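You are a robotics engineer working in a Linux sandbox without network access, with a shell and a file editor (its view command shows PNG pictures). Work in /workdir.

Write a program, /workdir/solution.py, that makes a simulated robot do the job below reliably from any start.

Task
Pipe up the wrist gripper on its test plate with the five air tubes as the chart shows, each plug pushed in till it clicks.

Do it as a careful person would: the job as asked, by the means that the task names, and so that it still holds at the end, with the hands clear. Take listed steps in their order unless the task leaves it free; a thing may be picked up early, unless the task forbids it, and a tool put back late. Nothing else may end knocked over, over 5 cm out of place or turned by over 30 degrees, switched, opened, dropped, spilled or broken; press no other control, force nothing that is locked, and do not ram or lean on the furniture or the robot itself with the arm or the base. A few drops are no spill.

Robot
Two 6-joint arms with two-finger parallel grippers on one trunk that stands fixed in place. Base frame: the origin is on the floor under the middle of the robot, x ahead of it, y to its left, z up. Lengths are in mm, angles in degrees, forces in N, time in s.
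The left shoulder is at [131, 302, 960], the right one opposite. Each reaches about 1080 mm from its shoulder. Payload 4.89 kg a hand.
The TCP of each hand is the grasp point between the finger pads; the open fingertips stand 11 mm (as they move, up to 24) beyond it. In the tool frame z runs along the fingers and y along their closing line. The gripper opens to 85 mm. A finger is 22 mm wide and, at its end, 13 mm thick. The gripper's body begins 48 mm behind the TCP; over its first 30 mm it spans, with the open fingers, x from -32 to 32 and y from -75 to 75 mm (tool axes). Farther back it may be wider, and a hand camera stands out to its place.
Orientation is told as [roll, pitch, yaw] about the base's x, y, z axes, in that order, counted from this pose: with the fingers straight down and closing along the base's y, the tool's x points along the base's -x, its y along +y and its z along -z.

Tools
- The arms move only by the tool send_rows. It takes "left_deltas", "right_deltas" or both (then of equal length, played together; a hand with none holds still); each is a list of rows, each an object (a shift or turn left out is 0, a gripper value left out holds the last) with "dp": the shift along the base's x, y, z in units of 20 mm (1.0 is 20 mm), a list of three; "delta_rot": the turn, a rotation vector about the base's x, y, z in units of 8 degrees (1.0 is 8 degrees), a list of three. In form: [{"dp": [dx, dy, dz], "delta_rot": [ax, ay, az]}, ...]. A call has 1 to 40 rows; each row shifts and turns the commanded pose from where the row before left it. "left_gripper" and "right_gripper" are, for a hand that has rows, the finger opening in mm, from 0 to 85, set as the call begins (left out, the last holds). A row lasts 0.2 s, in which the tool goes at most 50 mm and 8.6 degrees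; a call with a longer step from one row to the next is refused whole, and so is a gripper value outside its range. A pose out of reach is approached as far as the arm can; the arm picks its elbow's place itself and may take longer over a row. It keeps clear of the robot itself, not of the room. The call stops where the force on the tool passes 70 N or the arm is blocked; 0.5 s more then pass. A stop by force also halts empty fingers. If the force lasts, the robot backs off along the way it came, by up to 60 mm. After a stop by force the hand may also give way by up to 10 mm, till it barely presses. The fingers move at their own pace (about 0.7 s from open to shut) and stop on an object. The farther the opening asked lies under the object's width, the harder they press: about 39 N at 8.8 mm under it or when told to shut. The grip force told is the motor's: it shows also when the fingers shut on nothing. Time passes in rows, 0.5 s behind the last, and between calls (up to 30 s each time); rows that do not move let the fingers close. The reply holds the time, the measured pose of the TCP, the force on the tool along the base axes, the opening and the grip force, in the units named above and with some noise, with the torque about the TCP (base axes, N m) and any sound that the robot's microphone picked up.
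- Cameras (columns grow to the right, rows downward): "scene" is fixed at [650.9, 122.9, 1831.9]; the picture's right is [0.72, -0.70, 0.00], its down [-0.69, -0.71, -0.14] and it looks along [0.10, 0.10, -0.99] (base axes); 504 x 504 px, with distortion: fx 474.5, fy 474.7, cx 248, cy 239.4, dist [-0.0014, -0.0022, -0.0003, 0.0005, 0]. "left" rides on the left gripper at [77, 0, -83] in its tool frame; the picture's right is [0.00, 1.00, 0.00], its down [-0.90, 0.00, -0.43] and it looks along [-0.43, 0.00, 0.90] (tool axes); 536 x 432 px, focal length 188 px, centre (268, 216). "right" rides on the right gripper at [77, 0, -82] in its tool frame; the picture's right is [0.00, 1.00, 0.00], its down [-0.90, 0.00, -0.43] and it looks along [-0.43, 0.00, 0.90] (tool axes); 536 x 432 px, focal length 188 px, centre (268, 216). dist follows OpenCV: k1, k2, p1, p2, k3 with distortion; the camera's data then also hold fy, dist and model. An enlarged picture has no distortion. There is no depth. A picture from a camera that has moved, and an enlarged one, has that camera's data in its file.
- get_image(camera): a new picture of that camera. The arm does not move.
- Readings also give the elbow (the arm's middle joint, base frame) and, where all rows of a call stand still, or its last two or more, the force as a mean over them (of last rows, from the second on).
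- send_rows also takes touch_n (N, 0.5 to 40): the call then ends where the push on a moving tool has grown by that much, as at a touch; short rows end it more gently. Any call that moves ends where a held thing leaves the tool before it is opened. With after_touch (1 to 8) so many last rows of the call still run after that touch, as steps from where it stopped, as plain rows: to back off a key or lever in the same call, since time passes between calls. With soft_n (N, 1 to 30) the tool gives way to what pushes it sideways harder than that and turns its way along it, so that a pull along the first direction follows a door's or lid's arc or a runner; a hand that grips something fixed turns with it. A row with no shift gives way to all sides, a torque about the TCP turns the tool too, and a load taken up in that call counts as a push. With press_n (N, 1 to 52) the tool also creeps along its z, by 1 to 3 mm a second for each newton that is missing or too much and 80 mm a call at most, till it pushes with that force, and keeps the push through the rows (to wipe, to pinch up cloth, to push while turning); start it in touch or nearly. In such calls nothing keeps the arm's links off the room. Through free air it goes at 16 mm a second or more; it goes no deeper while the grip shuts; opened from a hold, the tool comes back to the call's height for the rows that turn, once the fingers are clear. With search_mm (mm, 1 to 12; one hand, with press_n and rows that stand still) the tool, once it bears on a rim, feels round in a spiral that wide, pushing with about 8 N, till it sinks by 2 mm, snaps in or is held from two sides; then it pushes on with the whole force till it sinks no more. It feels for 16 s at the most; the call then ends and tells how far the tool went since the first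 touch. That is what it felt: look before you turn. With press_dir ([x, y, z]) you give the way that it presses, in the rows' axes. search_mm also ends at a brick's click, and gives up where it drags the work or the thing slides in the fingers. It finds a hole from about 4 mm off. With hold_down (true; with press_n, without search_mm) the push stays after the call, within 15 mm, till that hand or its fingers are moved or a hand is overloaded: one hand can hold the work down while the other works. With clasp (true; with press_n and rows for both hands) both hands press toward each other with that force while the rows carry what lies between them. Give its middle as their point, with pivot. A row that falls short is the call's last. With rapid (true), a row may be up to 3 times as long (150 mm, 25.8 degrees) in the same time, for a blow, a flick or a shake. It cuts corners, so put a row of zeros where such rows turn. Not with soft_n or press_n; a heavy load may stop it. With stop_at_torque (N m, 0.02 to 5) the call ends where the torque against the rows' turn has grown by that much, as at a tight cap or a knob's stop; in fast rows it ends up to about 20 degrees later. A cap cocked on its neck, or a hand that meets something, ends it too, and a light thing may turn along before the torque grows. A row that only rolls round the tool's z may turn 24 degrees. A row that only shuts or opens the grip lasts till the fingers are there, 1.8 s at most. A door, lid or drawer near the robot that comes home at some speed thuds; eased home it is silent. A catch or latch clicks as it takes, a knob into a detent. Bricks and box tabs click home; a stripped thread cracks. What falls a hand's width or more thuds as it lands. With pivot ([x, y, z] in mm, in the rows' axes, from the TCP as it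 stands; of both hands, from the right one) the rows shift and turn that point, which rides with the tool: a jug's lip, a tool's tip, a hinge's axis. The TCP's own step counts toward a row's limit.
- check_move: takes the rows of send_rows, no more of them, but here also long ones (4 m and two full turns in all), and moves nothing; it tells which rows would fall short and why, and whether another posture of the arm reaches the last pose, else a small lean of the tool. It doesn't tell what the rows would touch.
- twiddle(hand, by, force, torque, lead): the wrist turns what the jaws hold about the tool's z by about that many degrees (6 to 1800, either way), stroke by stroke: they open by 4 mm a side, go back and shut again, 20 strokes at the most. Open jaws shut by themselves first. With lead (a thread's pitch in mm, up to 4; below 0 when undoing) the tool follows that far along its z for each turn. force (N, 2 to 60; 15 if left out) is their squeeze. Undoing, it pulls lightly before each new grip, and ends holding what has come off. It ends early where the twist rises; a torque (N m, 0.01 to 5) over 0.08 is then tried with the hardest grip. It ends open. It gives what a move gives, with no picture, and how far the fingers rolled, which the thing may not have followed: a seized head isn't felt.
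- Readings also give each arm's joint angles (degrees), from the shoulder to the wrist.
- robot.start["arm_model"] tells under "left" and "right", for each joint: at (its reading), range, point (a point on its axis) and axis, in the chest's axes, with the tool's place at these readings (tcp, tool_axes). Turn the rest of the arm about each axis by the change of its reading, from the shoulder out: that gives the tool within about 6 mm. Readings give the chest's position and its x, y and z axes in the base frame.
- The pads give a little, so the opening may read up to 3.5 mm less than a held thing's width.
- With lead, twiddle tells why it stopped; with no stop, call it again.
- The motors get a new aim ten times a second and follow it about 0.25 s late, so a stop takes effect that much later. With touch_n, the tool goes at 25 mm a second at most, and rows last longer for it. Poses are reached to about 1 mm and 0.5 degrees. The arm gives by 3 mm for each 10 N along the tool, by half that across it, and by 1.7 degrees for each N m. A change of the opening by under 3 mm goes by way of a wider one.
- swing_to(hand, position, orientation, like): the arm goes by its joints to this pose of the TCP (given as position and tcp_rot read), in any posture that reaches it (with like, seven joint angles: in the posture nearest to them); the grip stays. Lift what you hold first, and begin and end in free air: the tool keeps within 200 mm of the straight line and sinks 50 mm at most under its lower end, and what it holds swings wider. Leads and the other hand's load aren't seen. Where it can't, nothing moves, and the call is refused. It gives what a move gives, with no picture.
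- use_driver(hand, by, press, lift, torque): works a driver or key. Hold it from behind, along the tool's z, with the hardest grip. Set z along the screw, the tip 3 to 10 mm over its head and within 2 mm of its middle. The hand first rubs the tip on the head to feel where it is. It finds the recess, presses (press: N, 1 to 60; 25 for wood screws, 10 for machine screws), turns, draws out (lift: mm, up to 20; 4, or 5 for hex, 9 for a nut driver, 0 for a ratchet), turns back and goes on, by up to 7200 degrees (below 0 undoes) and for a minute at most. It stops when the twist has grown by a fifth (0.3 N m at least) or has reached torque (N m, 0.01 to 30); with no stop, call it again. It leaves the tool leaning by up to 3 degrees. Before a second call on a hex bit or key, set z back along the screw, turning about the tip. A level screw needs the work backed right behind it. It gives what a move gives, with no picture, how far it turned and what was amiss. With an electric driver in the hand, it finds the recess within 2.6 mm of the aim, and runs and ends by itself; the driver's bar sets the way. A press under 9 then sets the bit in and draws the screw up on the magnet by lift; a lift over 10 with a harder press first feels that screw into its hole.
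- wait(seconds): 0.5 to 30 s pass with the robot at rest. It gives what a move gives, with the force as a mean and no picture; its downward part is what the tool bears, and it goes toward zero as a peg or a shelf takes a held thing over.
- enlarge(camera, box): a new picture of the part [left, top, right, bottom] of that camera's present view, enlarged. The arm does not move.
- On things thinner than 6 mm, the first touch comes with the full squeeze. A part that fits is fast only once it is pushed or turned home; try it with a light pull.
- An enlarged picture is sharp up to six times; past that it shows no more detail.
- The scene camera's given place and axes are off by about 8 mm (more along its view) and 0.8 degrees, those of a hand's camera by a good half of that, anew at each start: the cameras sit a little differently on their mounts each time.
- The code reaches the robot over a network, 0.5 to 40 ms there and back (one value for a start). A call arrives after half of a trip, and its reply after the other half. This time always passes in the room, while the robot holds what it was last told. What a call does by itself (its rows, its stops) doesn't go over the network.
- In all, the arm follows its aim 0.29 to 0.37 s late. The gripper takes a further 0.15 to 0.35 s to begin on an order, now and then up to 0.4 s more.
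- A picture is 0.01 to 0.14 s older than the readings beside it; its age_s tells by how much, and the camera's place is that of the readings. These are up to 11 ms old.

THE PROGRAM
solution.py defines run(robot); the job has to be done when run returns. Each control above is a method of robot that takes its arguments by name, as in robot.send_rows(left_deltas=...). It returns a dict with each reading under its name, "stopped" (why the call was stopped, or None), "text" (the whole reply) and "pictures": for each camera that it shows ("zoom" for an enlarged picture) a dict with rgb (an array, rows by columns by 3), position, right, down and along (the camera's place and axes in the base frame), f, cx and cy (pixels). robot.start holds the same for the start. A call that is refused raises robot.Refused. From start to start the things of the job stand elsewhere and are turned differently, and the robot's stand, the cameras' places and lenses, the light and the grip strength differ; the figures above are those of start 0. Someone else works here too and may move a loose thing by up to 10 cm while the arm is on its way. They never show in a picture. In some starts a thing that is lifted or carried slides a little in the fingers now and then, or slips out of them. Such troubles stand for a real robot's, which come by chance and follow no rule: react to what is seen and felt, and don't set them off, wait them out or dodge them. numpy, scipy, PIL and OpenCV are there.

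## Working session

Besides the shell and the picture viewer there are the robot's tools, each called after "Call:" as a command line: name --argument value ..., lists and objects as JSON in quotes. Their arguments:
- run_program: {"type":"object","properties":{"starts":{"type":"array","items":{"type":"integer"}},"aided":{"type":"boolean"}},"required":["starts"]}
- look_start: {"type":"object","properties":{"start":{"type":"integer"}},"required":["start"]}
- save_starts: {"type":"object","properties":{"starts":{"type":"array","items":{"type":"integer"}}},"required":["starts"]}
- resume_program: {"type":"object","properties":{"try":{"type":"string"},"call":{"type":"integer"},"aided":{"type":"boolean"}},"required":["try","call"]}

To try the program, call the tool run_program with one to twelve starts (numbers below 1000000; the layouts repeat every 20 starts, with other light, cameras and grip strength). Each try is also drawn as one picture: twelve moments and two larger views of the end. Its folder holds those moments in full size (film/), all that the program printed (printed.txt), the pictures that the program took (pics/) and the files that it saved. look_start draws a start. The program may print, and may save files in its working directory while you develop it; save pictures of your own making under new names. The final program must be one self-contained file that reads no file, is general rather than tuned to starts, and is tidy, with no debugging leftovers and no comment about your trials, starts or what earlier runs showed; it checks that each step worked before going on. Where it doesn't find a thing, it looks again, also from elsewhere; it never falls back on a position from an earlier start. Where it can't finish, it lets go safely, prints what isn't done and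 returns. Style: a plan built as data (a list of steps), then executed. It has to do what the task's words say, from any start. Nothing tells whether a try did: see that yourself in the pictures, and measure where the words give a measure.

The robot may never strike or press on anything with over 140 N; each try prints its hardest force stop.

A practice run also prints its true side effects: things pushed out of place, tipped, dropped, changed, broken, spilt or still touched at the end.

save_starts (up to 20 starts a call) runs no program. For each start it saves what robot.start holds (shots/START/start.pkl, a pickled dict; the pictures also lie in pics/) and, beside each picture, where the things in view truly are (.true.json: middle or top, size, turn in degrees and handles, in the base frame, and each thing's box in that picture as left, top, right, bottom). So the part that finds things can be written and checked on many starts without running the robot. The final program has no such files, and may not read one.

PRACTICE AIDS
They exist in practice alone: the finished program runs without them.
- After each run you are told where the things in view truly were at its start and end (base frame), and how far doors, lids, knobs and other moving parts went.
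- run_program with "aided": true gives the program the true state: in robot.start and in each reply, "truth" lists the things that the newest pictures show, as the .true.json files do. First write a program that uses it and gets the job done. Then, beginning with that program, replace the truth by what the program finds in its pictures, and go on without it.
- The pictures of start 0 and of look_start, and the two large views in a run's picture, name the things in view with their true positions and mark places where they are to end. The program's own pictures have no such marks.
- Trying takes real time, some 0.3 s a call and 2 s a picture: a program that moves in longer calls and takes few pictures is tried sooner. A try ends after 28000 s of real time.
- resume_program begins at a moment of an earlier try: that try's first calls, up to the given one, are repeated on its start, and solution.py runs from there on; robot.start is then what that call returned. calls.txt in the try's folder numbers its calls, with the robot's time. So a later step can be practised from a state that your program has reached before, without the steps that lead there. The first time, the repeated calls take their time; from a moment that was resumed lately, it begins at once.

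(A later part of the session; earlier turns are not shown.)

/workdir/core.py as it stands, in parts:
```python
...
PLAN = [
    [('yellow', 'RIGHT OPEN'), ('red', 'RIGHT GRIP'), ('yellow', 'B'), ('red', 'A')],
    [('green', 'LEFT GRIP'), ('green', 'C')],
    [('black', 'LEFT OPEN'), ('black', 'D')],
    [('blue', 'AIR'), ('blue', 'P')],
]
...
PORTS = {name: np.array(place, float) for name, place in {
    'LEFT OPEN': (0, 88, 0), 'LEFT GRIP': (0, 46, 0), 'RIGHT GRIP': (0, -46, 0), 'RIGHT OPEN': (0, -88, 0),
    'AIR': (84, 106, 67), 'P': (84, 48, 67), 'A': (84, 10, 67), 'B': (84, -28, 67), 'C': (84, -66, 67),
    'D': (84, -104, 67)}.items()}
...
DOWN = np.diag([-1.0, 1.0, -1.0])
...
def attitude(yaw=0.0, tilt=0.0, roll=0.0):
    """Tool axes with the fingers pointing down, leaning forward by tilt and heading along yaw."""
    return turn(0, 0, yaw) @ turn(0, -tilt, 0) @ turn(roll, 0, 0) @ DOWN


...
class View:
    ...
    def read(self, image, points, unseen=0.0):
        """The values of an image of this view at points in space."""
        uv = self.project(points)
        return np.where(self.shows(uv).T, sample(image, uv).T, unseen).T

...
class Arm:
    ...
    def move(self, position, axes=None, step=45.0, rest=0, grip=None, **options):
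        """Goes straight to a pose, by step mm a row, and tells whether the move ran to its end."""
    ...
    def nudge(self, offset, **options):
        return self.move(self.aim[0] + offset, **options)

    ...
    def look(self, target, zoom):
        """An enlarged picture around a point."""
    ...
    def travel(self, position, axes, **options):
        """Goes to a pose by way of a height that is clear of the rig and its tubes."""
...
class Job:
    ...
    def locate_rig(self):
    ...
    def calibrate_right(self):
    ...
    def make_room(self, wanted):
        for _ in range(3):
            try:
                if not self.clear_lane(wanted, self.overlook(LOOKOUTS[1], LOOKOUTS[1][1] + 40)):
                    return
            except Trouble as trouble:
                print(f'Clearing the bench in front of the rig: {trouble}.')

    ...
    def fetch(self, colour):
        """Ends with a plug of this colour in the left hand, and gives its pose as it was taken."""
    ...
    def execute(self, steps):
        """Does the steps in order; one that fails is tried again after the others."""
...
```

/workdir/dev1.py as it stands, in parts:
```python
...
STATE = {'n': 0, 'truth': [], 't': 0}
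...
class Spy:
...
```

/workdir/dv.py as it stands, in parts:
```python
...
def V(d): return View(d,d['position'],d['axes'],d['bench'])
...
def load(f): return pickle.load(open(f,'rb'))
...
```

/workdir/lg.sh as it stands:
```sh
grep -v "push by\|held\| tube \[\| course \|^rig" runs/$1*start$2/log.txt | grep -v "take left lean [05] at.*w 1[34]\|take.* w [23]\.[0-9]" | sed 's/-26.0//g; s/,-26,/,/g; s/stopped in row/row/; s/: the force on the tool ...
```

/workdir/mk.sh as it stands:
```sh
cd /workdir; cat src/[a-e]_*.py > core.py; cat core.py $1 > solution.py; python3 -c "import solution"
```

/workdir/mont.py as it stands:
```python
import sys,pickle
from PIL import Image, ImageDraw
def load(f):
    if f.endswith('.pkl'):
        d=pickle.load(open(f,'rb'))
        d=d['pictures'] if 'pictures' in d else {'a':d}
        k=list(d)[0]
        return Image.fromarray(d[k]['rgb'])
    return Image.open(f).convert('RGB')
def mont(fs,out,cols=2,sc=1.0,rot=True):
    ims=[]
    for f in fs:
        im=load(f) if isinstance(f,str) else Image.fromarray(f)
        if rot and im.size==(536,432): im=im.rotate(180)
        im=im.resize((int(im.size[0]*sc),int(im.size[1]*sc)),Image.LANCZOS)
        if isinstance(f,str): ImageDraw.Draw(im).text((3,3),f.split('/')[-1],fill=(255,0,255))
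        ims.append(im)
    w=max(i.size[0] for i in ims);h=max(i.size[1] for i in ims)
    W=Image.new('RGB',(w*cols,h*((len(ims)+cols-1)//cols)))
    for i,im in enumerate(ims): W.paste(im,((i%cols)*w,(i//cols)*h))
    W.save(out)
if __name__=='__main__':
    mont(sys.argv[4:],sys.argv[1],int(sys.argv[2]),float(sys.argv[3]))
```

```bash
cd /workdir && for s in 35 36; do echo "=== $s"; sh lg.sh 020 $s 170; done
```

```text
=== 35
yellow RIGHT OPEN t 51.4 call 33
 1 over (-0,196,y-30,s1.17) (-18,163,y-30,s1.15) | true (0,199,y-28) (-19,165,y-28)
 2 close (-18.3,164.7,) y-28 p0.0 | true (-18.9,164.5,-25.9) y-28 p0.0 crowd 0.000
red RIGHT GRIP t 91.7 call 58
 4 over (193,241,y-30,s1.04) (166,208,y-45,s1.02) | true (190,240,y-39) (166,211,y-40)
 covering ['blue']
 pull 869 red left cost 26 [ 39.3 311.7 -31. ] -> [-159.7 294.9] twist -19 plug (-6,210,y-25)
 8 over (58,300,y-15,s1.13) (-69,172,y-75,s1.02) | true (56,298,y-20) (-68,176,y-68)
 covering ['blue']
 pull 1416 red left cost 221 [-127.7 388.6 -29. ] -> [-184.4 350.9] twist -28 plug (-55,172,y-52)
 12 over (-12,293,y-15,s1.07) (-79,211,y-45,s1.06) | true (-16,291,y-21) (-81,211,y-49)
 13 close (-80.7,211.3,) y-48 p0.0 | true (-80.8,211.2,-25.9) y-49 p0.0 crowd 0.000
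yellow B t 205.7 call 127
 15 over (-31,169,y45,s1.12) | true (-31,171,y48)
 16 close (-30.4,171.3,) y49 p0.0 | true (-30.7,171.2,-25.9) y48 p0.0 crowd 0.002
red A t 246.0 call 153
 18 over (-7,294,y45,s1.04) | true (-11,292,y48)
 covering ['blue']
 pull 1674 red left cost 46 [-118.6 152.9 -29. ] -> [-97.2 76.3] twist -50 plug (17,238,y41)
 22 over (-2,197,y60,s1.06) | true (-2,195,y57)
 covering ['blue']
 pull 1712 blue left cost 85 [-66.4 208.8 -31. ] -> [-126.9 401.9] twist 43 plug (39,297,y3)
 26 over (-17,286,y60,s1.01) | true (-19,282,y55)
 covering ['blue']
 pull 1624 blue left cost 51 [-77.9 312.8 -31. ] -> [-108.5 393. ] twist 43 plug (17,373,y48)
 30 over (-13,300,y60,s1.01) | true (-14,296,y56)
 covering ['blue']
 pull 1577 red left cost 31 [-81.8 186.3 -25. ] -> [-34.3 125.8] twist -13 plug (28,266,y55)
 34 over (26,232,y60,s1.00) | true (27,229,y53)
 35 close (27.1,228.9,) y53 p0.0 | true (26.8,228.7,-25.9) y53 p0.0 crowd 0.021
green LEFT GRIP t 421.2 call 256
 37 over (60,-181,y0,s1.09) (66,-220,y0,s1.00) | true (56,-182,y-4) (65,-218,y7)
 covering ['black']
 pull 1086 green left cost 96 [ -72.5 -180.1 -31. ] -> [-162.4 -64.3] twist -44 plug (-50,-157,y-46)
 41 over (-60,-175,y-30,s1.09) (-53,-139,y-30,s1.08) | true (-55,-139,y-35) (-59,-176,y-30)
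 42 close (-55.0,-139.0,) y-35 p0.0 | true (-55.2,-139.3,-25.9) y-35 p0.0 crowd 0.000
green C t 499.8 call 306
 44 over (-37,-189,y-45,s1.05) | true (-38,-189,y-48)
 45 close (-38.3,-189.1,) y-47 p0.0 | true (-38.4,-188.7,-25.9) y-48 p0.0 crowd 0.000
black LEFT OPEN t 540.7 call 334
 47 over (7,-267,y-30,s1.06) (-21,-310,y-15,s0.93) | true (5,-265,y-27) (-23,-313,y-22)
 48 close (5.0,-265.3,) y-27 p0.0 | true (5.4,-265.3,-25.9) y-27 p0.0 crowd 0.000
black D t 584.1 call 364
 50 over (-71,-207,y-60,s1.00) | true (-72,-207,y-60)
 51 close (-71.4,-206.3,) y-59 p0.0 | true (-71.7,-206.7,-25.9) y-60 p0.0 crowd 0.000
blue AIR t 622.8 call 391
 53 over (-92,246,y105,s1.12) (-61,246,y75,s1.06) (-78,231,y90,s0.76) | true (-87,230,-23,y-76) (-66,228,y-108)
 pull 805 blue left cost 189 [-64.7 146. -31. ] -> [ -4.1 274. ] twist 19 plug (-34,376,y90)
 56 over (-76,308,y150,s1.16) | true (-61,301,y-34) (-73,103,y39)
 57 close (-75.1,309.2,) y146 p0.0 | true (-74.8,309.7,-25.9) y146 p0.0 crowd 0.000
blue P t 705.7 call 440
 59 over (-106,94,y-150,s0.90) | true (-112,90,y-148)
 60 over (-112,88,y-150,s0.68) | true (-112,90,y-148)
 61 close (-111.7,89.5,) y-148 p0.0 | true (-111.7,90.0,-25.9) y-148 p0.0 crowd 0.008
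 63 gaps {'LEFT OPEN': 0.9, 'LEFT GRIP': 0.2, 'RIGHT GRIP': 0.1, 'RIGHT OPEN': -0.0}
 64 gaps {'AIR': -0.7, 'P': -0.9, 'A': -0.0, 'B': 0.5, 'C': -0.1, 'D': None}
=== 36
yellow RIGHT OPEN t 52.5 call 33
 1 over (93,243,y15,s1.11) (102,199,y15,s1.06) | true (90,244,y20) (100,201,y21)
 covering ['blue']
 pull 1249 yellow left cost 299 [-52.4 142.5 -31. ] -> [-174. 232.] twist -34 plug (-3,194,y-8)
 5 over (-12,196,y-15,s1.07) (9,238,y0,s1.03) | true (6,235,y-9) (-12,197,y-10)
 6 close (-11.3,197.4,) y-9 p0.0 | true (-11.7,197.1,-25.9) y-10 p0.0 crowd 0.181
red RIGHT GRIP t 122.5 call 77
 8 over (10,252,y-15,s1.07) (25,287,y-15,s1.02) | true (21,285,y-22) (7,252,y-20)
 9 close (6.8,251.5,) y-21 p0.0 | true (7.0,251.7,-25.9) y-20 p0.0 crowd 0.104
 take left lean 0 at [ -7.7 257. -4.7] err [0.2 0.9 5.1] w 19.4 slack 1.0
!! Taking the red tube: the fingers met something on the way down.
 10 over (12,252,y-15,s1.07) (22,288,y-15,s1.03) | true (21,285,y-22) (7,252,y-20)
 pull 858 red left cost 27 [-68.8 280.2 -31. ] -> [-37.7 333.3] twist 11 plug (54,317,y-10)
 13 over (42,313,y-15,s0.92) (45,328,y-15,s0.88) | true (39,329,y-16) (40,315,y-11)
 pull 856 red left cost 100 [-107.2 368.4 -31. ] -> [-163.4 184.3] twist 26 plug (-45,302,y43)
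 16 over (-40,278,y45,s0.89) (-29,261,y30,s0.80) | true (-43,275,y42) (-33,261,y37)
 17 over | true (-43,275,y42) (-33,261,y37)
 pull 810 red left cost 39 [-147. 198.6 -31. ] -> [-182.5 289.5] twist 6 plug (-41,319,y15)
 20 over (-30,256,y15,s1.09) (-66,344,y30,s1.04) | true (-66,342,y24) (-29,259,y21)
 21 close (-29.0,259.1,) y21 p0.0 | true (-29.1,259.4,-25.9) y21 p0.0 crowd 0.000
yellow B t 277.8 call 177
 23 over (-13,236,y60,s1.07) | true (-12,234,y57)
 covering ['blue']
 pull 1329 yellow left cost 27 [-149.7 75.8 -31. ] -> [-116.4 21.1] twist 19 plug (25,328,y33)
 take left lean 0 at [-149.7 75.8 -8.9] err [ 0.6 -1. 0.1] w 4.1 slack 1.5
 27 over (-40,205,y60,s1.04) | true (-40,209,y66)
 28 close (-40.6,208.5,) y67 p0.0 | true (-40.3,208.8,-25.9) y66 p0.0 crowd 0.066
red A t 350.7 call 221
 30 over (-94,194,y60,s1.09) | true (-95,196,y64)
 31 close (-94.9,196.0,) y65 p0.0 | true (-95.1,195.8,-25.9) y64 p0.0 crowd 0.000
green LEFT GRIP t 392.6 call 247
 33 over (118,-171,y0,s1.13) (112,-195,y0,s1.10) | true (116,-172,y-4) (112,-197,y-1)
 covering ['black']
 pull 694 black left cost 36 [ -54.5 -232.5 -29. ] -> [-176.8 -312.9] twist 16 plug (52,-259,y2)
 37 over (4,-186,y15,s1.13) (3,-231,y15,s1.13) | true (4,-186,y15) (2,-231,y14)
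 38 close (3.6,-186.0,) y15 p0.0 | true (3.7,-186.5,-25.9) y15 p0.0 crowd 0.001
green C t 473.1 call 296
 40 over (28,-243,y-45,s1.10) | true (25,-240,y-47)
 41 close (25.2,-240.2,) y-47 p0.0 | true (25.4,-240.4,-25.9) y-47 p0.0 crowd 0.085
black LEFT OPEN t 516.7 call 326
 43 over (34,-284,y-45,s1.07) (-10,-319,y-45,s0.94) | true (31,-280,y-45) (-14,-317,y-50)
 44 close (30.8,-280.3,) y-45 p0.0 | true (30.6,-280.2,-25.9) y-45 p0.0 crowd 0.000
black D t 560.3 call 355
 46 over (-30,-294,y-75,s1.03) | true (-31,-288,y-73)
 47 close (-30.4,-287.8,) y-72 p0.0 | true (-30.8,-288.1,-25.9) y-73 p0.0 crowd 0.000
blue AIR t 601.0 call 383
 49 over (118,209,y15,s1.16) (105,245,y15,s1.13) | true (102,245,y20) (116,210,y18)
 50 close (116.0,209.5,) y19 p0.0 | true (116.0,209.8,-25.9) y18 p0.0 crowd 0.002
blue P t 639.5 call 409
 52 over (41,216,y45,s1.11) | true (38,216,y50)
 53 close (38.2,215.2,-25.9) y46 p-3.8 | true (37.6,215.5,-25.6) y50 p-5.0 crowd 0.002
 55 gaps {'LEFT OPEN': 0.2, 'LEFT GRIP': -0.1, 'RIGHT GRIP': 0.1, 'RIGHT OPEN': 0.5}
 56 gaps {'AIR': -0.7, 'P': -1.0, 'A': 0.2, 'B': 0.7, 'C': 0.3, 'D': None}
```

```bash
cd /workdir && cat tr.py; sh lg.sh 020 27 170 | tail -22; grep -n "held\|push by" runs/020*start27/log.txt | tail -14; cat top2.py; ls runs/020*start27 | head -80 | tr '\n' ' '
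```

```text
from dv import *
rows=[]
for f in sorted(glob.glob('runs/01[89]_*/*_held.pkl')+glob.glob('runs/0[2-9]*/*_held.pkl')):
    d=load(f);v=V(d['view']);h=P(d['est']);colour=d['colour']
    pts=h.front+grid(np.arange(1,17,0.5),np.arange(-9,9.1,0.5),[-5]).reshape(-1,3)@h.axes.T
    s={c:v.read(v.likeness(c),pts).mean() for c in ('red','yellow','green') if c!=colour};c=max(s,key=s.get)
    rows.append((s[c],c,f,v,pts))
rows.sort(key=lambda r:-r[0]);print(len(rows),[(round(float(r[0]),3),r[1]) for r in rows[:30]])
ims=[]
for s,c,f,v,pts in rows[:12]:
    im=v.rgb.astype(np.uint8).copy();cv2.polylines(im,[cv2.convexHull(np.int32(v.project(pts)))],True,(255,0,255));im=cv2.resize(im[::-1,::-1],(268,216),interpolation=cv2.INTER_AREA);cv2.putText(im,f[5:-9]+' %.3f'%s,(2,210),0,0.4,(255,0,255));ims.append(im)
mont(ims,'v/a.png',6,1,rot=False)
 29 close (-38.6,-179.9,) y-46 p0.0 | true (-38.7,-179.7,-26.2) y-46 p0.0 crowd 0.000
black LEFT OPEN t 432.8 call 283
 32 over (48,-293,y30,s0.97) (69,-326,y30,s0.97) | true (53,-289,y35) (75,-320,y36)
 pull 560 black right cost 13 [ 2.7 -322.9 -31. ] -> [ -62. -237.5] twist -5 plug (-7,-200,y40)
 35 over (75,-326,y15,s1.11) (-19,-202,y45,s0.84) | true (-16,-198,y46) (75,-322,y24)
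 36 close (-15.3,-197.4,) y46 p0.0 | true (-15.7,-198.2,-26.2) y46 p0.0 crowd 0.000
 38 gaps {'LEFT OPEN': 2.3}
 39 gaps {'LEFT OPEN': 2.4}
!! The black tube to LEFT OPEN: the plug did not click.
black LEFT OPEN t 554.0 call 364
 40 gaps {'LEFT OPEN': 2.3}
black D t 577.3 call 382
 41 over (-35,-207,y-45,s0.99) | true (-37,-206,y-45)
 42 close (-36.1,-205.6,) y-44 p0.0 | true (-36.6,-205.6,-26.2) y-45 p0.0 crowd 0.000
blue AIR t 618.3 call 410
 44 over (32,384,y0,s1.19) (33,347,y0,s1.18) | true (29,384,y1) (30,346,y1)
 45 close (29.9,346.5,) y1 p0.0 | true (30.4,346.3,-26.2) y1 p0.0 crowd 0.000
blue P t 658.0 call 440
 47 over (-19,223,y75,s1.15) | true (-18,225,y76)
 48 close (-18.0,224.5,-25.9) y72 p-5.6 | true (-18.3,224.8,-26.2) y76 p-7.0 crowd 0.001
 50 gaps {'LEFT OPEN': 2.0, 'LEFT GRIP': -0.0, 'RIGHT GRIP': 0.1, 'RIGHT OPEN': 0.1}
 51 gaps {'AIR': -0.6, 'P': -0.9, 'A': 0.1, 'B': 0.3, 'C': 0.1, 'D': -0.6}
74:   37 held (15.5,-0.0,-17.9) y0 p-0.0 | est (14.9,0.2,-17.7) y0 p-1.3 0.86 | true (14.7,-0.2,-17.9) y0 p-0.2 w 13.7
75:      push by 7.4 to [-25.2  87.7  18.1] F [-2.4 -0.1  0.4] clicks 6
76:      push by 8.9 to [-16.3  87.7  18.4] F [-30.5   1.2   7.1] clicks 6
78:      push by 6.0 to [-40.   87.2  15.4] F [-21.5   1.2   1.2] clicks 6
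83:      push by 5.4 to [-41.4  87.9  15.4] F [-30.    3.7   3.7] clicks 7
88:   43 held (14.2,-0.0,-19.4) y0 p-5.1 | est (13.5,0.1,-18.9) y-0 p-6.2 0.82 | true (14.3,0.4,-19.4) y0 p-5.2 w 14.0
89:      push by 8.6 to [  58.1 -104.    85.1] F [-2.1 -2.2 -0.4] clicks 7
90:      push by 10.9 to [  69.  -104.2   85.4] F [-24.5   1.6   3.8] clicks 8
95:   46 held (15.4,-0.0,-17.6) y0 p-0.0 | est (14.9,0.1,-17.0) y-0 p-1.6 0.89 | true (15.6,0.0,-18.5) y0 p0.0 w 13.8
96:      push by 7.0 to [ 57.4 106.   84.8] F [-2.1 -1.8  0.5] clicks 8
97:      push by 11.3 to [ 68.7 105.8  85.1] F [-29.1  -1.    5.1] clicks 9
102:   49 held (15.4,-0.0,-17.8) y0 p-0.2 | est (14.3,0.2,-17.3) y0 p-3.3 0.79 | true (15.1,-0.5,-18.3) y0 p-1.5 w 14.1
103:      push by 7.2 to [58.6 48.2 85.4] F [-1.9 -1.9 -0.9] clicks 9
104:      push by 10.7 to [69.3 47.8 85.5] F [-32.    0.3   5.5] clicks 10
from dv import *
ims=[]
for a in sys.argv[1:]:
    r,ns=a.split(':')
    for n in ns.split(','):
        f=glob.glob(f'runs/{r.replace("/","*start")}/{int(n):03d}_*.pkl')[0];d=load(f);tag=f[5:-4]+' '+d['colour']
        if 'over' in f or 'course' in f:
            v=V(d['view'] if 'over' in f else d['views'][0]);y=v.position[1];im=topview(v,yr=(y-320,y+320),xr=(-270,230),res=1.6,tag=tag)
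            px=lambda p:(int((y+320-p[1])/1.6),int((230-p[0])/1.6))
            for p in d.get('ests',[]): cv2.circle(im,px(P(p).front),3,(255,0,255))
            for c in d.get('courses',[]):
                for q in c: cv2.circle(im,px(v.onto(q,-28)),1,(255,int(np.clip((q[2]+31)*4,0,255)),255))
            ims.append(im)
        else:
            for v in (d.get('views') or [d['view']])[-2:]:
                im=cv2.resize(np.ascontiguousarray(draw(V(v),[P(d.get('est'))])[::-1,::-1]),(400,322),interpolation=cv2.INTER_AREA);cv2.putText(im,tag,(2,12),0,0.4,(255,0,255));ims.append(im)
mont(ims,'v/a.png',4,1,rot=False)
001_over.pkl 002_course.pkl 003_tube.pkl 004_over.pkl 005_course.pkl 006_tube.pkl 007_over.pkl 008_close.pkl 009_held.pkl 010_over.pkl 011_course.pkl 012_tube.pkl 013_over.pkl 014_close.pkl 015_held.pkl 016_over.pkl 017_close.pkl 018_held.pkl 019_over.pkl 020_close.pkl 021_held.pkl 022_over.pkl 023_course.pkl 024_tube.pkl 025_over.pkl 026_close.pkl 027_held.pkl 028_over.pkl 029_close.pkl 030_held.pkl 031_held.pkl 032_over.pkl 033_course.pkl 034_tube.pkl 035_over.pkl 036_close.pkl 037_held.pkl 038_seat.pkl 039_seat.pkl 040_seat.pkl 041_over.pkl 042_close.pkl 043_held.pkl 044_over.pkl 045_close.pkl 046_held.pkl 047_over.pkl 048_close.pkl 049_held.pkl 050_seat.pkl 051_seat.pkl calib.pkl calls.txt film film.png log.txt pics printed.txt solution.py 
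```

```bash
cd /workdir && python3 top2.py 020/27:35,37,38,50
```

```text
(no output)
```

View /workdir/v/a.png

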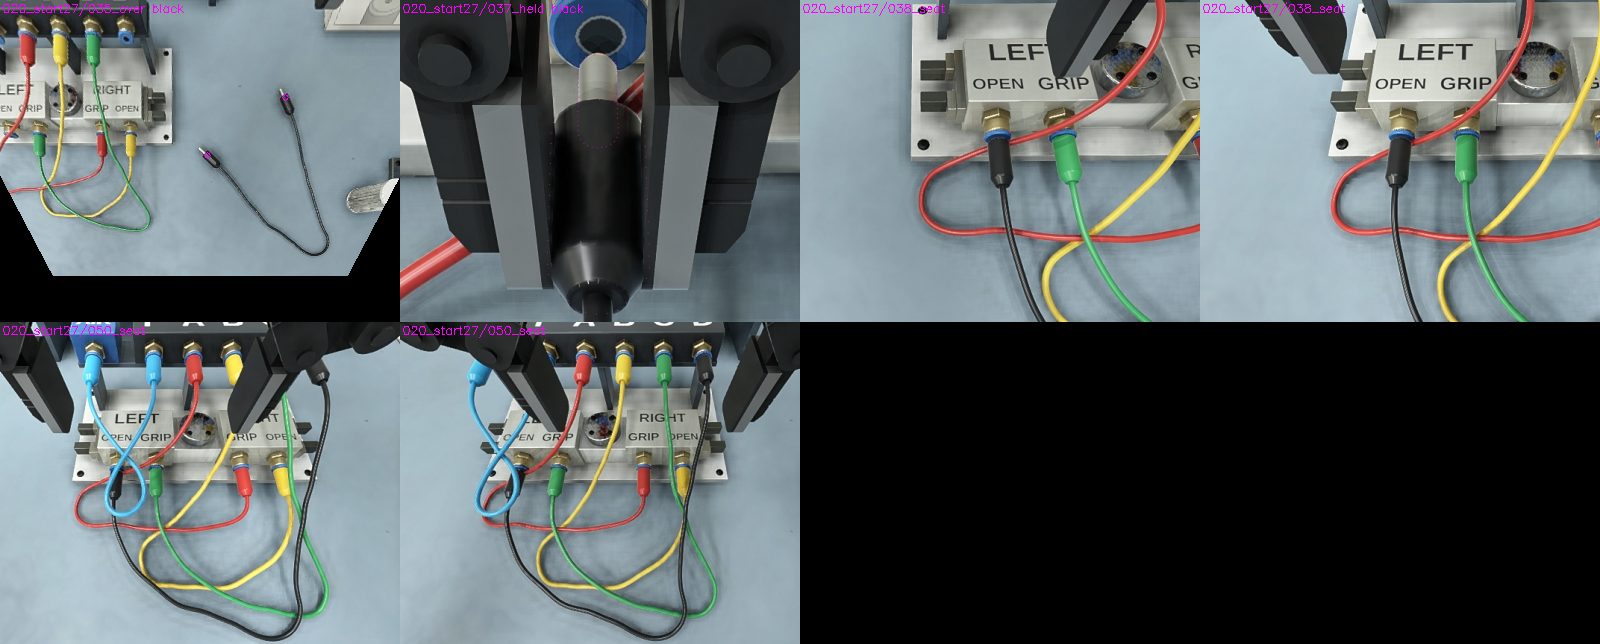

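```bash
cd /workdir && cat > fin.py <<'EOF'
from dv import *
ims=[]
for r in sys.argv[1:]:
  for d in sorted(glob.glob(f'runs/{r}_*')):
    fs=[f for f in sorted(glob.glob(d+'/*_seat.pkl')) if len(load(f)['ports'])>4]
    if not fs: continue
    x=load(fs[-1]);v=V(x['views'][0])
    im=cv2.resize(np.ascontiguousarray(v.rgb.astype(np.uint8)[::1,::1]),(320,258),interpolation=cv2.INTER_AREA);im=np.ascontiguousarray(im[::-1,::-1]);cv2.putText(im,d[5:],(2,12),0,0.4,(255,0,255));ims.append(im)
mont(ims,'v/a.png',5,1,rot=False)
EOF
python3 fin.py 019 020
```

```text
(no output)
```

View /workdir/v/a.png

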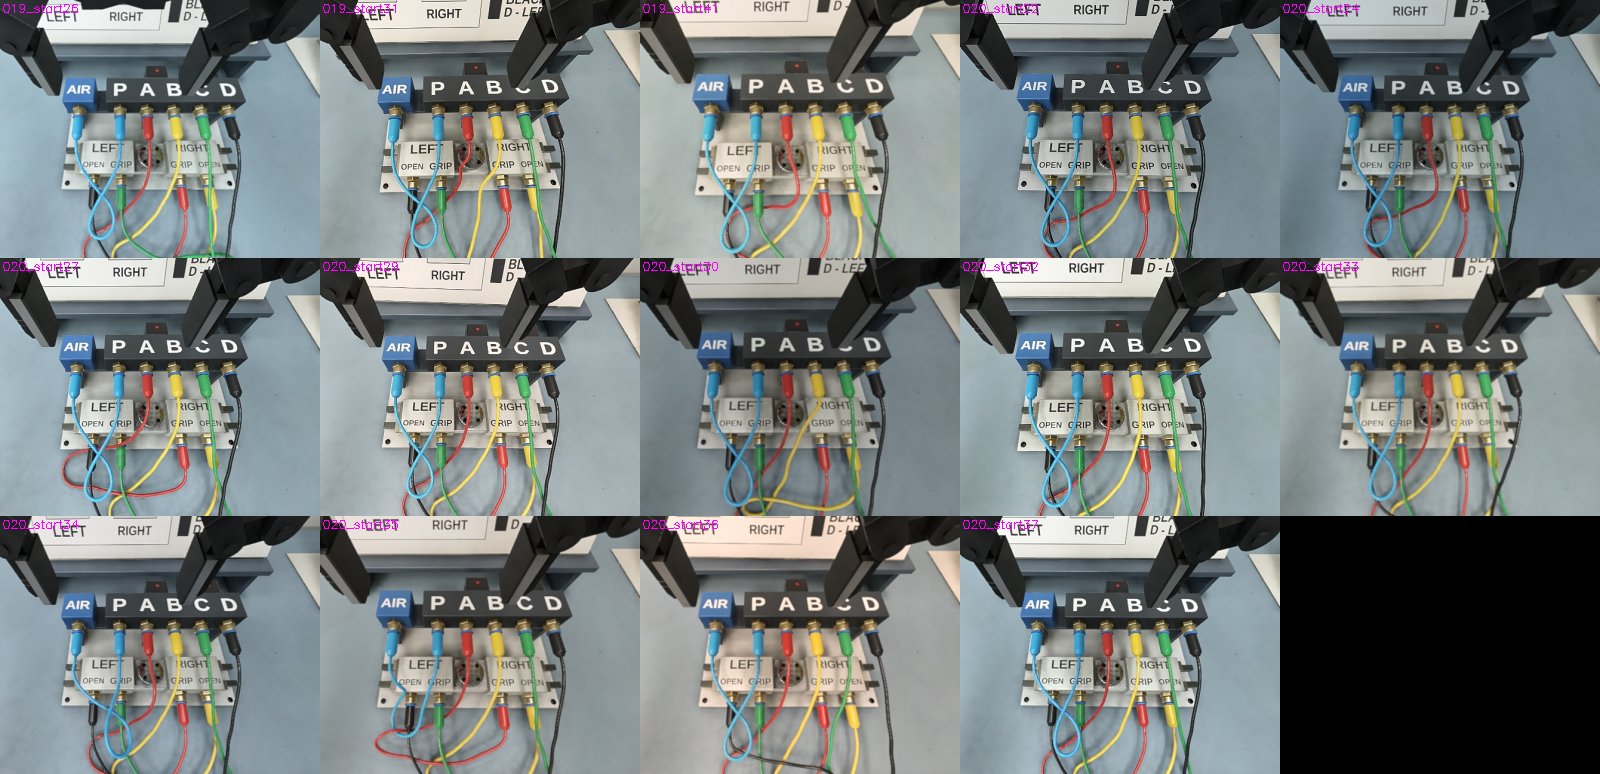

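```bash
cd /workdir && ls *.py | tr '\n' ' '; grep -n "" runs/020*start27/log.txt | sed -n 36,66p | cut -c1-170; ls runs | tail -15; sed -n 205,232p runs/020*start27/calls.txt | cut -c1-200
```

```text
core.py cr.py cr2.py cr3.py cr4.py dev1.py devp.py dv.py e1.py e2.py e3.py e4.py e5.py ed.py fin.py last3.py lay.py lay2.py lib0.py lib1.py mont.py ph.py ph2.py ph3.py rod.py rod2.py rod3.py rod4.py solution.py sr.py sr2.py t1.py t2.py t3.py t4.py t5.py t6.py t7.py t8.py t9.py top.py top2.py tr.py trk.py u1.py u2.py u3.py u4.py u5.py u6.py u7.py u8.py u9.py w1.py w2.py w3.py w4.py w5.py w6.py 36:      push by 7.2 to [ 58.6 -28.1  84.7] F [-3.  -1.2 -0.8] clicks 2
37:      push by 10.8 to [ 69.4 -28.3  85. ] F [-25.    1.7   3.1] clicks 3
38:red A t 272.4 call 174
39:   19 over (-70,161,-26,y75,s1.08) | true (-68,157,-26,y70)
40:   20 close (-68.8,157.7,-26.0) y70 p0.0 | true (-68.4,157.5,-26.2) y70 p0.0 crowd 0.000
41:      take left lean 0 at [-74.1 143.2  -8.5] err [-0.1 -0.6  0.6] w 13.7 slack 4.8
42:   21 held (16.1,0.0,-18.1) y0 p0.0 | est (15.6,0.2,-17.5) y-0 p-1.3 0.89 | true (15.7,-0.3,-18.2) y0 p0.0 w 13.7
43:      push by 7.2 to [58.   9.8 85.1] F [-3.1  0.4 -0.2] clicks 3
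44:      push by 10.6 to [68.6  9.8 85.4] F [-30.4   3.8   3.6] clicks 4
45:green LEFT GRIP t 315.3 call 204
46:   22 over (153,-219,-26,y0,s1.03) (148,-181,-26,y0,s1.00) | true (146,-179,-26,y7) (151,-217,-26,y7)
47:   23 course green 64 -23
48:      pull 455 green left cost 38 [ -47.9 -244.9  -31. ] -> [-168.9 -321.2] twist -9 plug (33,-209,-26,y23)
49:   24 tube [ -47.9 -244.9  -31. ] 2 (array([ -47.9, -244.9,  -31. ]), np.float64(2.499999999999999))
50:      take left lean 0 at [ -47.9 -244.9   -8.9] err [-0.3  0.   0.4] w 3.4 slack 1.5
51:   25 over (25,-282,-26,y15,s1.12) (19,-219,-26,y15,s1.07) | true (19,-217,-26,y20) (25,-281,-26,y19)
52:   26 close (19.5,-216.7,-26.0) y21 p0.0 | true (19.3,-217.1,-26.2) y20 p0.0 crowd 0.000
53:      take left lean 0 at [   5.  -222.2   -8.5] err [-0.6  0.1  0.4] w 13.9 slack 4.8
54:   27 held (16.0,-0.0,-17.9) y0 p-0.2 | est (15.1,0.2,-17.2) y0 p-1.5 0.89 | true (16.2,-0.2,-18.7) y0 p-0.3 w 13.9
55:      push by 7.1 to [-26.5  45.8  17.9] F [-2.1 -0.8  1.9] clicks 4
56:      push by 11.4 to [-15.1  45.8  18.1] F [-29.3   4.3   7.9] clicks 5
57:green C t 392.6 call 254
58:   28 over (-38,-180,-26,y-45,s1.16) | true (-39,-180,-26,y-46)
59:   29 close (-38.6,-179.9,-26.0) y-46 p0.0 | true (-38.7,-179.7,-26.2) y-46 p0.0 crowd 0.000
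60:      take left lean 0 at [ -49.3 -168.7   -8.5] err [-0.6 -0.1 -0.1] w 14.2 slack 4.8
61:   30 held (15.8,0.0,-17.4) y0 p-0.2 | est (12.2,0.0,-14.9) y-0 p-6.0 0.90 | true (15.4,-0.2,-17.3) y0 p-0.4 w 14.2
62:   31 held (12.2,0.0,-14.9) y0 p-6.0 | est (14.5,0.1,-16.5) y-0 p-1.5 0.86 | true (15.2,-0.3,-17.3) y0 p-0.1 w 14.2
63:      push by 7.7 to [ 58.6 -66.   83.5] F [-2.9 -1.   2.3] clicks 5
64:      push by 10.5 to [ 69.2 -66.3  84.3] F [-30.2   2.4   5.8] clicks 6
65:black LEFT OPEN t 432.8 call 283
66:   32 over (48,-293,-26,y30,s0.97) (69,-326,-26,y30,s0.97) | true (53,-289,-26,y35) (75,-320,-26,y36)
019_start28
019_start31
019_start41
020_start22
020_start24
020_start25
020_start27
020_start29
020_start30
020_start32
020_start33
020_start34
020_start35
020_start36
020_start37
205 316.1 s send_rows
206 318.1 s send_rows
207 318.2 s enlarge
208 320.2 s send_rows
209 320.2 s enlarge
210 324.8 s send_rows
211 327.5 s send_rows
212 327.6 s enlarge
213 328.4 s send_rows
214 329.8 s send_rows
215 330.9 s send_rows
216 332.7 s send_rows
217 334.7 s send_rows
218 335.6 s send_rows
219 342.0 s send_rows
220 343.1 s send_rows
221 344.9 s send_rows
222 347.5 s send_rows
223 349.3 s send_rows
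224 349.3 s enlarge
225 351.5 s send_rows
226 353.2 s send_rows
227 353.2 s enlarge
228 354.6 s send_rows
229 354.6 s enlarge
230 355.8 s send_rows
231 357.3 s send_rows
232 358.3 s send_rows
```

```bash
cd /workdir && grep -l "calib.pkl" *.py; cat dev2.py 2>/dev/null | head -60; cat dv.py
```

```text
dev1.py
solution.py
from core import *
import pickle,glob,sys
from mont import mont
np.set_printoptions(precision=1,suppress=True,linewidth=200)
def V(d): return View(d,d['position'],d['axes'],d['bench'])
def P(d): return None if d is None else Plug(np.array(d['front']),d['yaw'],d['pitch'])
def load(f): return pickle.load(open(f,'rb'))
def fmt(p): return 'None' if p is None else f'({p.front[0]:.1f},{p.front[1]:.1f},{p.front[2]:.1f}) y{p.yaw:.0f} p{p.pitch:.1f}'
def topview(v,xr=(-240,240),yr=(-420,500),res=1.2,z=-28,tag=''):
    pl=grid(np.arange(xr[1],xr[0],-res),np.arange(yr[1],yr[0],-res),[z])[:,:,0]
    im=np.ascontiguousarray(v.read(v.rgb,pl).astype(np.uint8));cv2.putText(im,tag,(2,12),0,0.4,(255,0,255));return im
def draw(v,plugs,circles=(BARREL,STEM),sc=1):
    im=cv2.resize(v.rgb.astype(np.uint8),None,fx=sc,fy=sc,interpolation=cv2.INTER_CUBIC)
    for p,col in zip(plugs,[(255,0,255),(255,255,255),(0,255,0),(255,128,0)]*9):
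        if p is None: continue
        for c in circles:
            for u,w in v.project(p.front+outline(v,p,c,50)[0]@p.axes.T): cv2.circle(im,(int(round((u+.5)*sc-.5)),int(round((w+.5)*sc-.5))),0,col)
    return im
if __name__=='__main__':
    ims=[]
    for f in sys.argv[2:]:
        f=glob.glob(f'runs/{sys.argv[1]}*/{int(f):03d}_*.pkl')[0];d=load(f);tag=f.split('/')[-1]+' '+d['colour']
        if 'over' in f:
            v=V(d['view']);y=v.position[1];ims.append(topview(v,yr=(y-320,y+320),tag=tag))
        else:
            for v in d.get('views') or [d['view']]:
                im=np.ascontiguousarray(draw(V(v),[P(d.get('est'))])[::-1,::-1]);cv2.putText(im,tag,(2,12),0,0.4,(255,0,255));ims.append(im)
    mont(ims,'v/a.png',3,1,rot=False)
```

Call:
save_starts --starts '[27]'

```text
shots/27: start.pkl, pics/000_scene.true.json, pics/000_right.true.json, pics/000_left.true.json
```

```bash
cd /workdir && cat > devr.py <<'EOF'


# ---------------- resume helper
def resumed(robot, run_dir, start, entered):
    st = pickle.load(open(f'/workdir/shots/{start}/start.pkl', 'rb'))
    now = dict(robot.start); 
    for k in ('arm_model', 'pictures', 'chest position'): now[k] = st[k]
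    spy = Spy(robot); spy.start = now
    job = Job(spy)
    job.frame.origin, job.frame.axes, job.left.mount, job.right.mount, job.left.bench_colour, job.right.bench_colour = pickle.load(open(f'/workdir/runs/{run_dir}/calib.pkl', 'rb'))
    job.arms = [job.left, job.right]; job.entered = dict(entered); job.clicked = set(entered)
    return job
EOF
cat > x1.py <<'EOF'
def run(robot):
    job = resumed(robot, '020_start27', 27, {'RIGHT OPEN': 'yellow', 'RIGHT GRIP': 'red', 'B': 'yellow'})
    STATE['colour'] = 'red'; job.mouth = PORTS['A']
    plug = job.fetch('red'); arm = job.left
    p0, a0 = arm.aim
    goal = PORTS['A'] + (-38, 0, 18); h = 110
    sight = attitude(60, 25)
    job.right.travel(np.array([-170., -230, 170]), sight, rest=1)
    def shot(name):
        arm.nudge(0 * X, rest=3)
        v = job.right.look(np.array([-50., 30, 0]), 2)
        cv2.imwrite(name + '.png', v.rgb.astype(np.uint8)[::-1, ::-1, ::-1])
    paths = {'v0': [(goal[0] - 12, p0[1]), (goal[0] - 12, 10)],
             'v1': [(-110, 10), (goal[0] - 12, 10)],
             'v2': [(-110, 10), (-110, -70), (goal[0] - 12, 10)],
             'v3': [(-60, -80), (goal[0] - 12, -80), (goal[0] - 12, 10)]}
    for name, path in paths.items():
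        arm.move((*p0[:2], h), a0, step=15)
        for p in path: arm.move((*p, h), DOWN, step=25)
        arm.move(goal, step=10)
        shot(name)
        arm.move((goal[0] - 12, 10, h), step=25)
        arm.move((*p0[:2], h), a0, step=25)
        arm.move(p0 + 10 * Z, a0, step=25)
EOF
cat dev1.py devr.py x1.py > x.py; sh mk.sh x.py; rm -f log.txt
```

```text
(no output)
```

Call:
resume_program --try "020_start27" --call 174 --aided true

```text
start 27: the program ran to its end; ended at 347 s after 53 calls; force stops 2, the hardest at 90 N; side effects: red tube a is still touched; picture: runs/023_start27/film.png
truly, at the start (base frame, mm): blue air tube middle [750.0, 544.0, 743.0]; blue tube plug middle [838.0, 564.0, 747.0], turned -89.0 degrees; blue tube plug middle [839.0, 526.0, 747.0], turned -89.0 degrees; red air tube middle [861.0, 418.0, 743.0]; red tube plug middle [970.0, 394.0, 747.0], turned -88.0 degrees; red tube plug middle [971.0, 356.0, 747.0], turned -88.0 degrees; yellow air tube middle [761.0, 387.0, 743.0]; yellow tube plug middle [886.0, 390.0, 747.0], turned -97.0 degrees; yellow tube plug middle [882.0, 352.0, 747.0], turned -97.0 degrees; green air tube middle [827.0, -34.0, 743.0]; green tube plug middle [953.0, 0.0, 747.0], turned -83.0 degrees; green tube plug middle [958.0, -38.0, 747.0], turned -83.0 degrees; black air tube middle [755.0, -195.0, 743.0]; black tube plug middle [861.0, -114.0, 747.0], turned -54.0 degrees; black tube plug middle [883.0, -145.0, 747.0], turned -54.0 degrees; white element middle [725.0, -265.0, 776.0], turned -90.0 degrees
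truly, at the end (base frame, mm): blue air tube middle [750.0, 544.0, 743.0]; blue tube plug middle [838.0, 564.0, 747.0], turned -89.0 degrees; blue tube plug middle [839.0, 526.0, 747.0], turned -89.0 degrees; red air tube middle [709.0, 422.0, 744.0]; red tube plug middle [815.0, 428.0, 757.0], turned -74.0 degrees; red tube plug middle [838.0, 410.0, 747.0], turned -66.0 degrees; yellow air tube middle [674.0, 130.0, 749.0]; yellow tube plug middle [764.0, 241.0, 747.0], turned -51.0 degrees; yellow tube plug middle [808.0, 92.0, 773.0], turned -90.0 degrees; green air tube middle [827.0, -34.0, 743.0]; green tube plug middle [953.0, 0.0, 747.0], turned -83.0 degrees; green tube plug middle [958.0, -38.0, 747.0], turned -83.0 degrees; black air tube middle [755.0, -195.0, 743.0]; black tube plug middle [861.0, -114.0, 747.0], turned -54.0 degrees; black tube plug middle [883.0, -145.0, 747.0], turned -54.0 degrees; knurled collet nut middle [832.0, 704.0, 753.0], turned 180.0 degrees
```

```bash
cd /workdir && python3 - <<'EOF'
s=open('x1.py').read()
a=s.index("    job = resumed");b=s.index("    STATE['colour']")
s=s[:a]+"""    job = Job(Spy(robot)); job.locate_rig(); job.calibrate_right(); job.make_room('yellow'); job.execute(PLAN[0][:3])
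"""+s[b:]
open('x1.py','w').write(s)
EOF
cat dev1.py x1.py > x.py; sh mk.sh x.py; rm -f log.txt
```

```text
(no output)
```

Call:
run_program --starts '[27,22,24]' --aided true

```text
start 27: the program crashed; ended at 182 s after 120 calls; force stops 0; side effects: none; picture: runs/024_start27/film.png
truly, at the start (base frame, mm): blue air tube middle [750.0, 544.0, 743.0]; blue tube plug middle [838.0, 564.0, 747.0], turned -89.0 degrees; blue tube plug middle [839.0, 526.0, 747.0], turned -89.0 degrees; red air tube middle [861.0, 418.0, 743.0]; red tube plug middle [970.0, 394.0, 747.0], turned -88.0 degrees; red tube plug middle [971.0, 356.0, 747.0], turned -88.0 degrees; yellow air tube middle [761.0, 387.0, 743.0]; yellow tube plug middle [886.0, 390.0, 747.0], turned -97.0 degrees; yellow tube plug middle [882.0, 352.0, 747.0], turned -97.0 degrees; green air tube middle [827.0, -34.0, 743.0]; green tube plug middle [953.0, 0.0, 747.0], turned -83.0 degrees; green tube plug middle [958.0, -38.0, 747.0], turned -83.0 degrees; black air tube middle [755.0, -195.0, 743.0]; black tube plug middle [861.0, -114.0, 747.0], turned -54.0 degrees; black tube plug middle [883.0, -145.0, 747.0], turned -54.0 degrees; white element middle [725.0, -265.0, 776.0], turned -90.0 degrees
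truly, at the end (base frame, mm): blue air tube middle [750.0, 544.0, 743.0]; blue tube plug middle [838.0, 564.0, 747.0], turned -89.0 degrees; blue tube plug middle [839.0, 526.0, 747.0], turned -89.0 degrees; red air tube middle [861.0, 418.0, 743.0]; red tube plug middle [970.0, 394.0, 747.0], turned -88.0 degrees; red tube plug middle [971.0, 356.0, 747.0], turned -88.0 degrees; yellow air tube middle [691.0, 83.0, 743.0]; yellow tube plug middle [738.0, 197.0, 747.0], turned -25.0 degrees; yellow tube plug middle [752.0, 192.0, 747.0], turned -24.0 degrees; green air tube middle [827.0, -34.0, 743.0]; green tube plug middle [953.0, 0.0, 747.0], turned -83.0 degrees; green tube plug middle [958.0, -38.0, 747.0], turned -83.0 degrees; black air tube middle [755.0, -195.0, 743.0]; black tube plug middle [861.0, -114.0, 747.0], turned -54.0 degrees; black tube plug middle [883.0, -145.0, 747.0], turned -54.0 degrees; star knob middle [745.0, -380.0, 887.0], turned -90.0 degrees
[138s n9] Taking the yellow tube: the fingers met something on the way down.
[158s n12] Taking the yellow tube: the fingers met something on the way down.
[182s n20] yellow RIGHT OPEN no yellow plug could be taken
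Traceback (most recent call last):
  File "solution.py", line 1376, in _
    try: old(s, colour, port)
         ~~~^^^^^^^^^^^^^^^^^
  File "solution.py", line 1241, in connect
    plug = self.fetch(colour)
  File "solution.py", line 1113, in fetch
    raise Trouble(f'no {colour} plug could be taken')
<run_path>.Trouble: no yellow plug could be taken

During handling of the above exception, another exception occurred:

Traceback (most recent call last):
  File "solution.py", line 1454, in run
    job = Job(Spy(robot)); job.locate_rig(); job.calibrate_right(); job.make_room('yellow'); job.execute(PLAN[0][:3])
                                                                                             ~~~~~~~~~~~^^^^^^^^^^^^^
  File "solution.py", line 1280, in execute
    self.connect(colour, port)
    ~~~~~~~~~~~~^^^^^^^^^^^^^^
  File "solution.py", line 1361, in <lambda>
    old = getattr(cls, name); setattr(cls, name, lambda *a, **k: f(old, *a, **k))
                                                                 ~^^^^^^^^^^^^^^
  File "solution.py", line 1378, in _
    if 'could be taken' in str(e) and GIVEUP: print(colour, port, e); raise Abort
                                                                      ^^^^^^^^^^^
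<run_path>.Abort

start 22: the program ran to its end; ended at 256 s after 169 calls; force stops 0; side effects: red tube a is still touched; picture: runs/024_start22/film.png
truly, at the start (base frame, mm): blue air tube middle [689.0, 491.0, 743.0]; blue tube plug middle [765.0, 541.0, 747.0], turned -69.0 degrees; blue tube plug middle [779.0, 505.0, 747.0], turned -69.0 degrees; red air tube middle [836.0, 453.0, 743.0]; red tube plug middle [958.0, 483.0, 747.0], turned -85.0 degrees; red tube plug middle [961.0, 445.0, 747.0], turned -85.0 degrees; yellow air tube middle [762.0, 379.0, 743.0]; yellow tube plug middle [886.0, 401.0, 747.0], turned -89.0 degrees; yellow tube plug middle [887.0, 363.0, 747.0], turned -89.0 degrees; green air tube middle [857.0, -47.0, 743.0]; green tube plug middle [983.0, -13.0, 747.0], turned -83.0 degrees; green tube plug middle [988.0, -51.0, 747.0], turned -83.0 degrees; black air tube middle [708.0, -112.0, 743.0]; black tube plug middle [840.0, -87.0, 747.0], turned -88.0 degrees; black tube plug middle [844.0, -116.0, 747.0], turned -84.0 degrees; knurled collet nut middle [680.0, 704.0, 753.0], turned 180.0 degrees
truly, at the end (base frame, mm): blue air tube middle [687.0, 495.0, 743.0]; blue tube plug middle [765.0, 541.0, 747.0], turned -70.0 degrees; blue tube plug middle [778.0, 505.0, 747.0], turned -72.0 degrees; red air tube middle [687.0, 233.0, 751.0]; red tube plug middle [765.0, 389.0, 758.0], turned -38.0 degrees; red tube plug middle [808.0, 134.0, 773.0], turned -90.0 degrees; yellow air tube middle [754.0, 167.0, 776.0]; yellow tube plug middle [892.0, 152.0, 840.0], turned -90.0 degrees; yellow tube plug middle [808.0, 92.0, 773.0], turned -90.0 degrees; green air tube middle [857.0, -47.0, 743.0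]; green tube plug middle [983.0, -13.0, 747.0], turned -83.0 degrees; green tube plug middle [988.0, -51.0, 747.0], turned -83.0 degrees; black air tube middle [708.0, -112.0, 743.0]; black tube plug middle [840.0, -87.0, 747.0], turned -88.0 degrees; black tube plug middle [844.0, -116.0, 747.0], turned -84.0 degrees; white element middle [725.0, -265.0, 776.0], turned -90.0 degrees

start 24: the program ran to its end; ended at 367 s after 249 calls; force stops 0; side effects: red tube a is still touched; picture: runs/024_start24/film.png
truly, at the start (base frame, mm): blue air tube middle [914.0, 458.0, 743.0]; blue tube plug middle [999.0, 488.0, 747.0], turned -83.0 degrees; blue tube plug middle [1004.0, 450.0, 747.0], turned -83.0 degrees; red air tube middle [639.0, 481.0, 742.0]; red tube plug middle [763.0, 463.0, 747.0], turned -107.0 degrees; red tube plug middle [752.0, 427.0, 747.0], turned -107.0 degrees; yellow air tube middle [822.0, 394.0, 743.0]; yellow tube plug middle [941.0, 433.0, 747.0], turned -80.0 degrees; yellow tube plug middle [948.0, 396.0, 747.0], turned -80.0 degrees; green air tube middle [858.0, -49.0, 743.0]; green tube plug middle [981.0, -5.0, 747.0], turned -79.0 degrees; green tube plug middle [988.0, -42.0, 747.0], turned -79.0 degrees; black air tube middle [749.0, -108.0, 743.0]; black tube plug middle [884.0, -105.0, 747.0], turned -97.0 degrees; black tube plug middle [880.0, -143.0, 747.0], turned -97.0 degrees; white element middle [725.0, -265.0, 776.0], turned -90.0 degrees
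truly, at the end (base frame, mm): blue air tube middle [913.0, 458.0, 743.0]; blue tube plug middle [999.0, 488.0, 747.0], turned -83.0 degrees; blue tube plug middle [1004.0, 450.0, 747.0], turned -84.0 degrees; red air tube middle [674.0, 218.0, 753.0]; red tube plug middle [732.0, 380.0, 757.0], turned -32.0 degrees; red tube plug middle [808.0, 134.0, 773.0], turned -90.0 degrees; yellow air tube middle [748.0, 157.0, 775.0]; yellow tube plug middle [892.0, 152.0, 840.0], turned -90.0 degrees; yellow tube plug middle [808.0, 92.0, 773.0], turned -90.0 degrees; green air tube middle [858.0, -49.0, 743.0]; green tube plug middle [981.0, -5.0, 747.0], turned -79.0 degrees; green tube plug middle [988.0, -42.0, 747.0], turned -79.0 degrees; black air tube middle [749.0, -108.0, 743.0]; black tube plug middle [884.0, -105.0, 747.0], turned -97.0 degrees; black tube plug middle [880.0, -143.0, 747.0], turned -97.0 degrees; white element middle [725.0, -265.0, 776.0], turned -90.0 degrees
[116s n6] Taking the red tube: the fingers met something on the way down.
[144s n12] Taking the red tube: the fingers met something on the way down.
```

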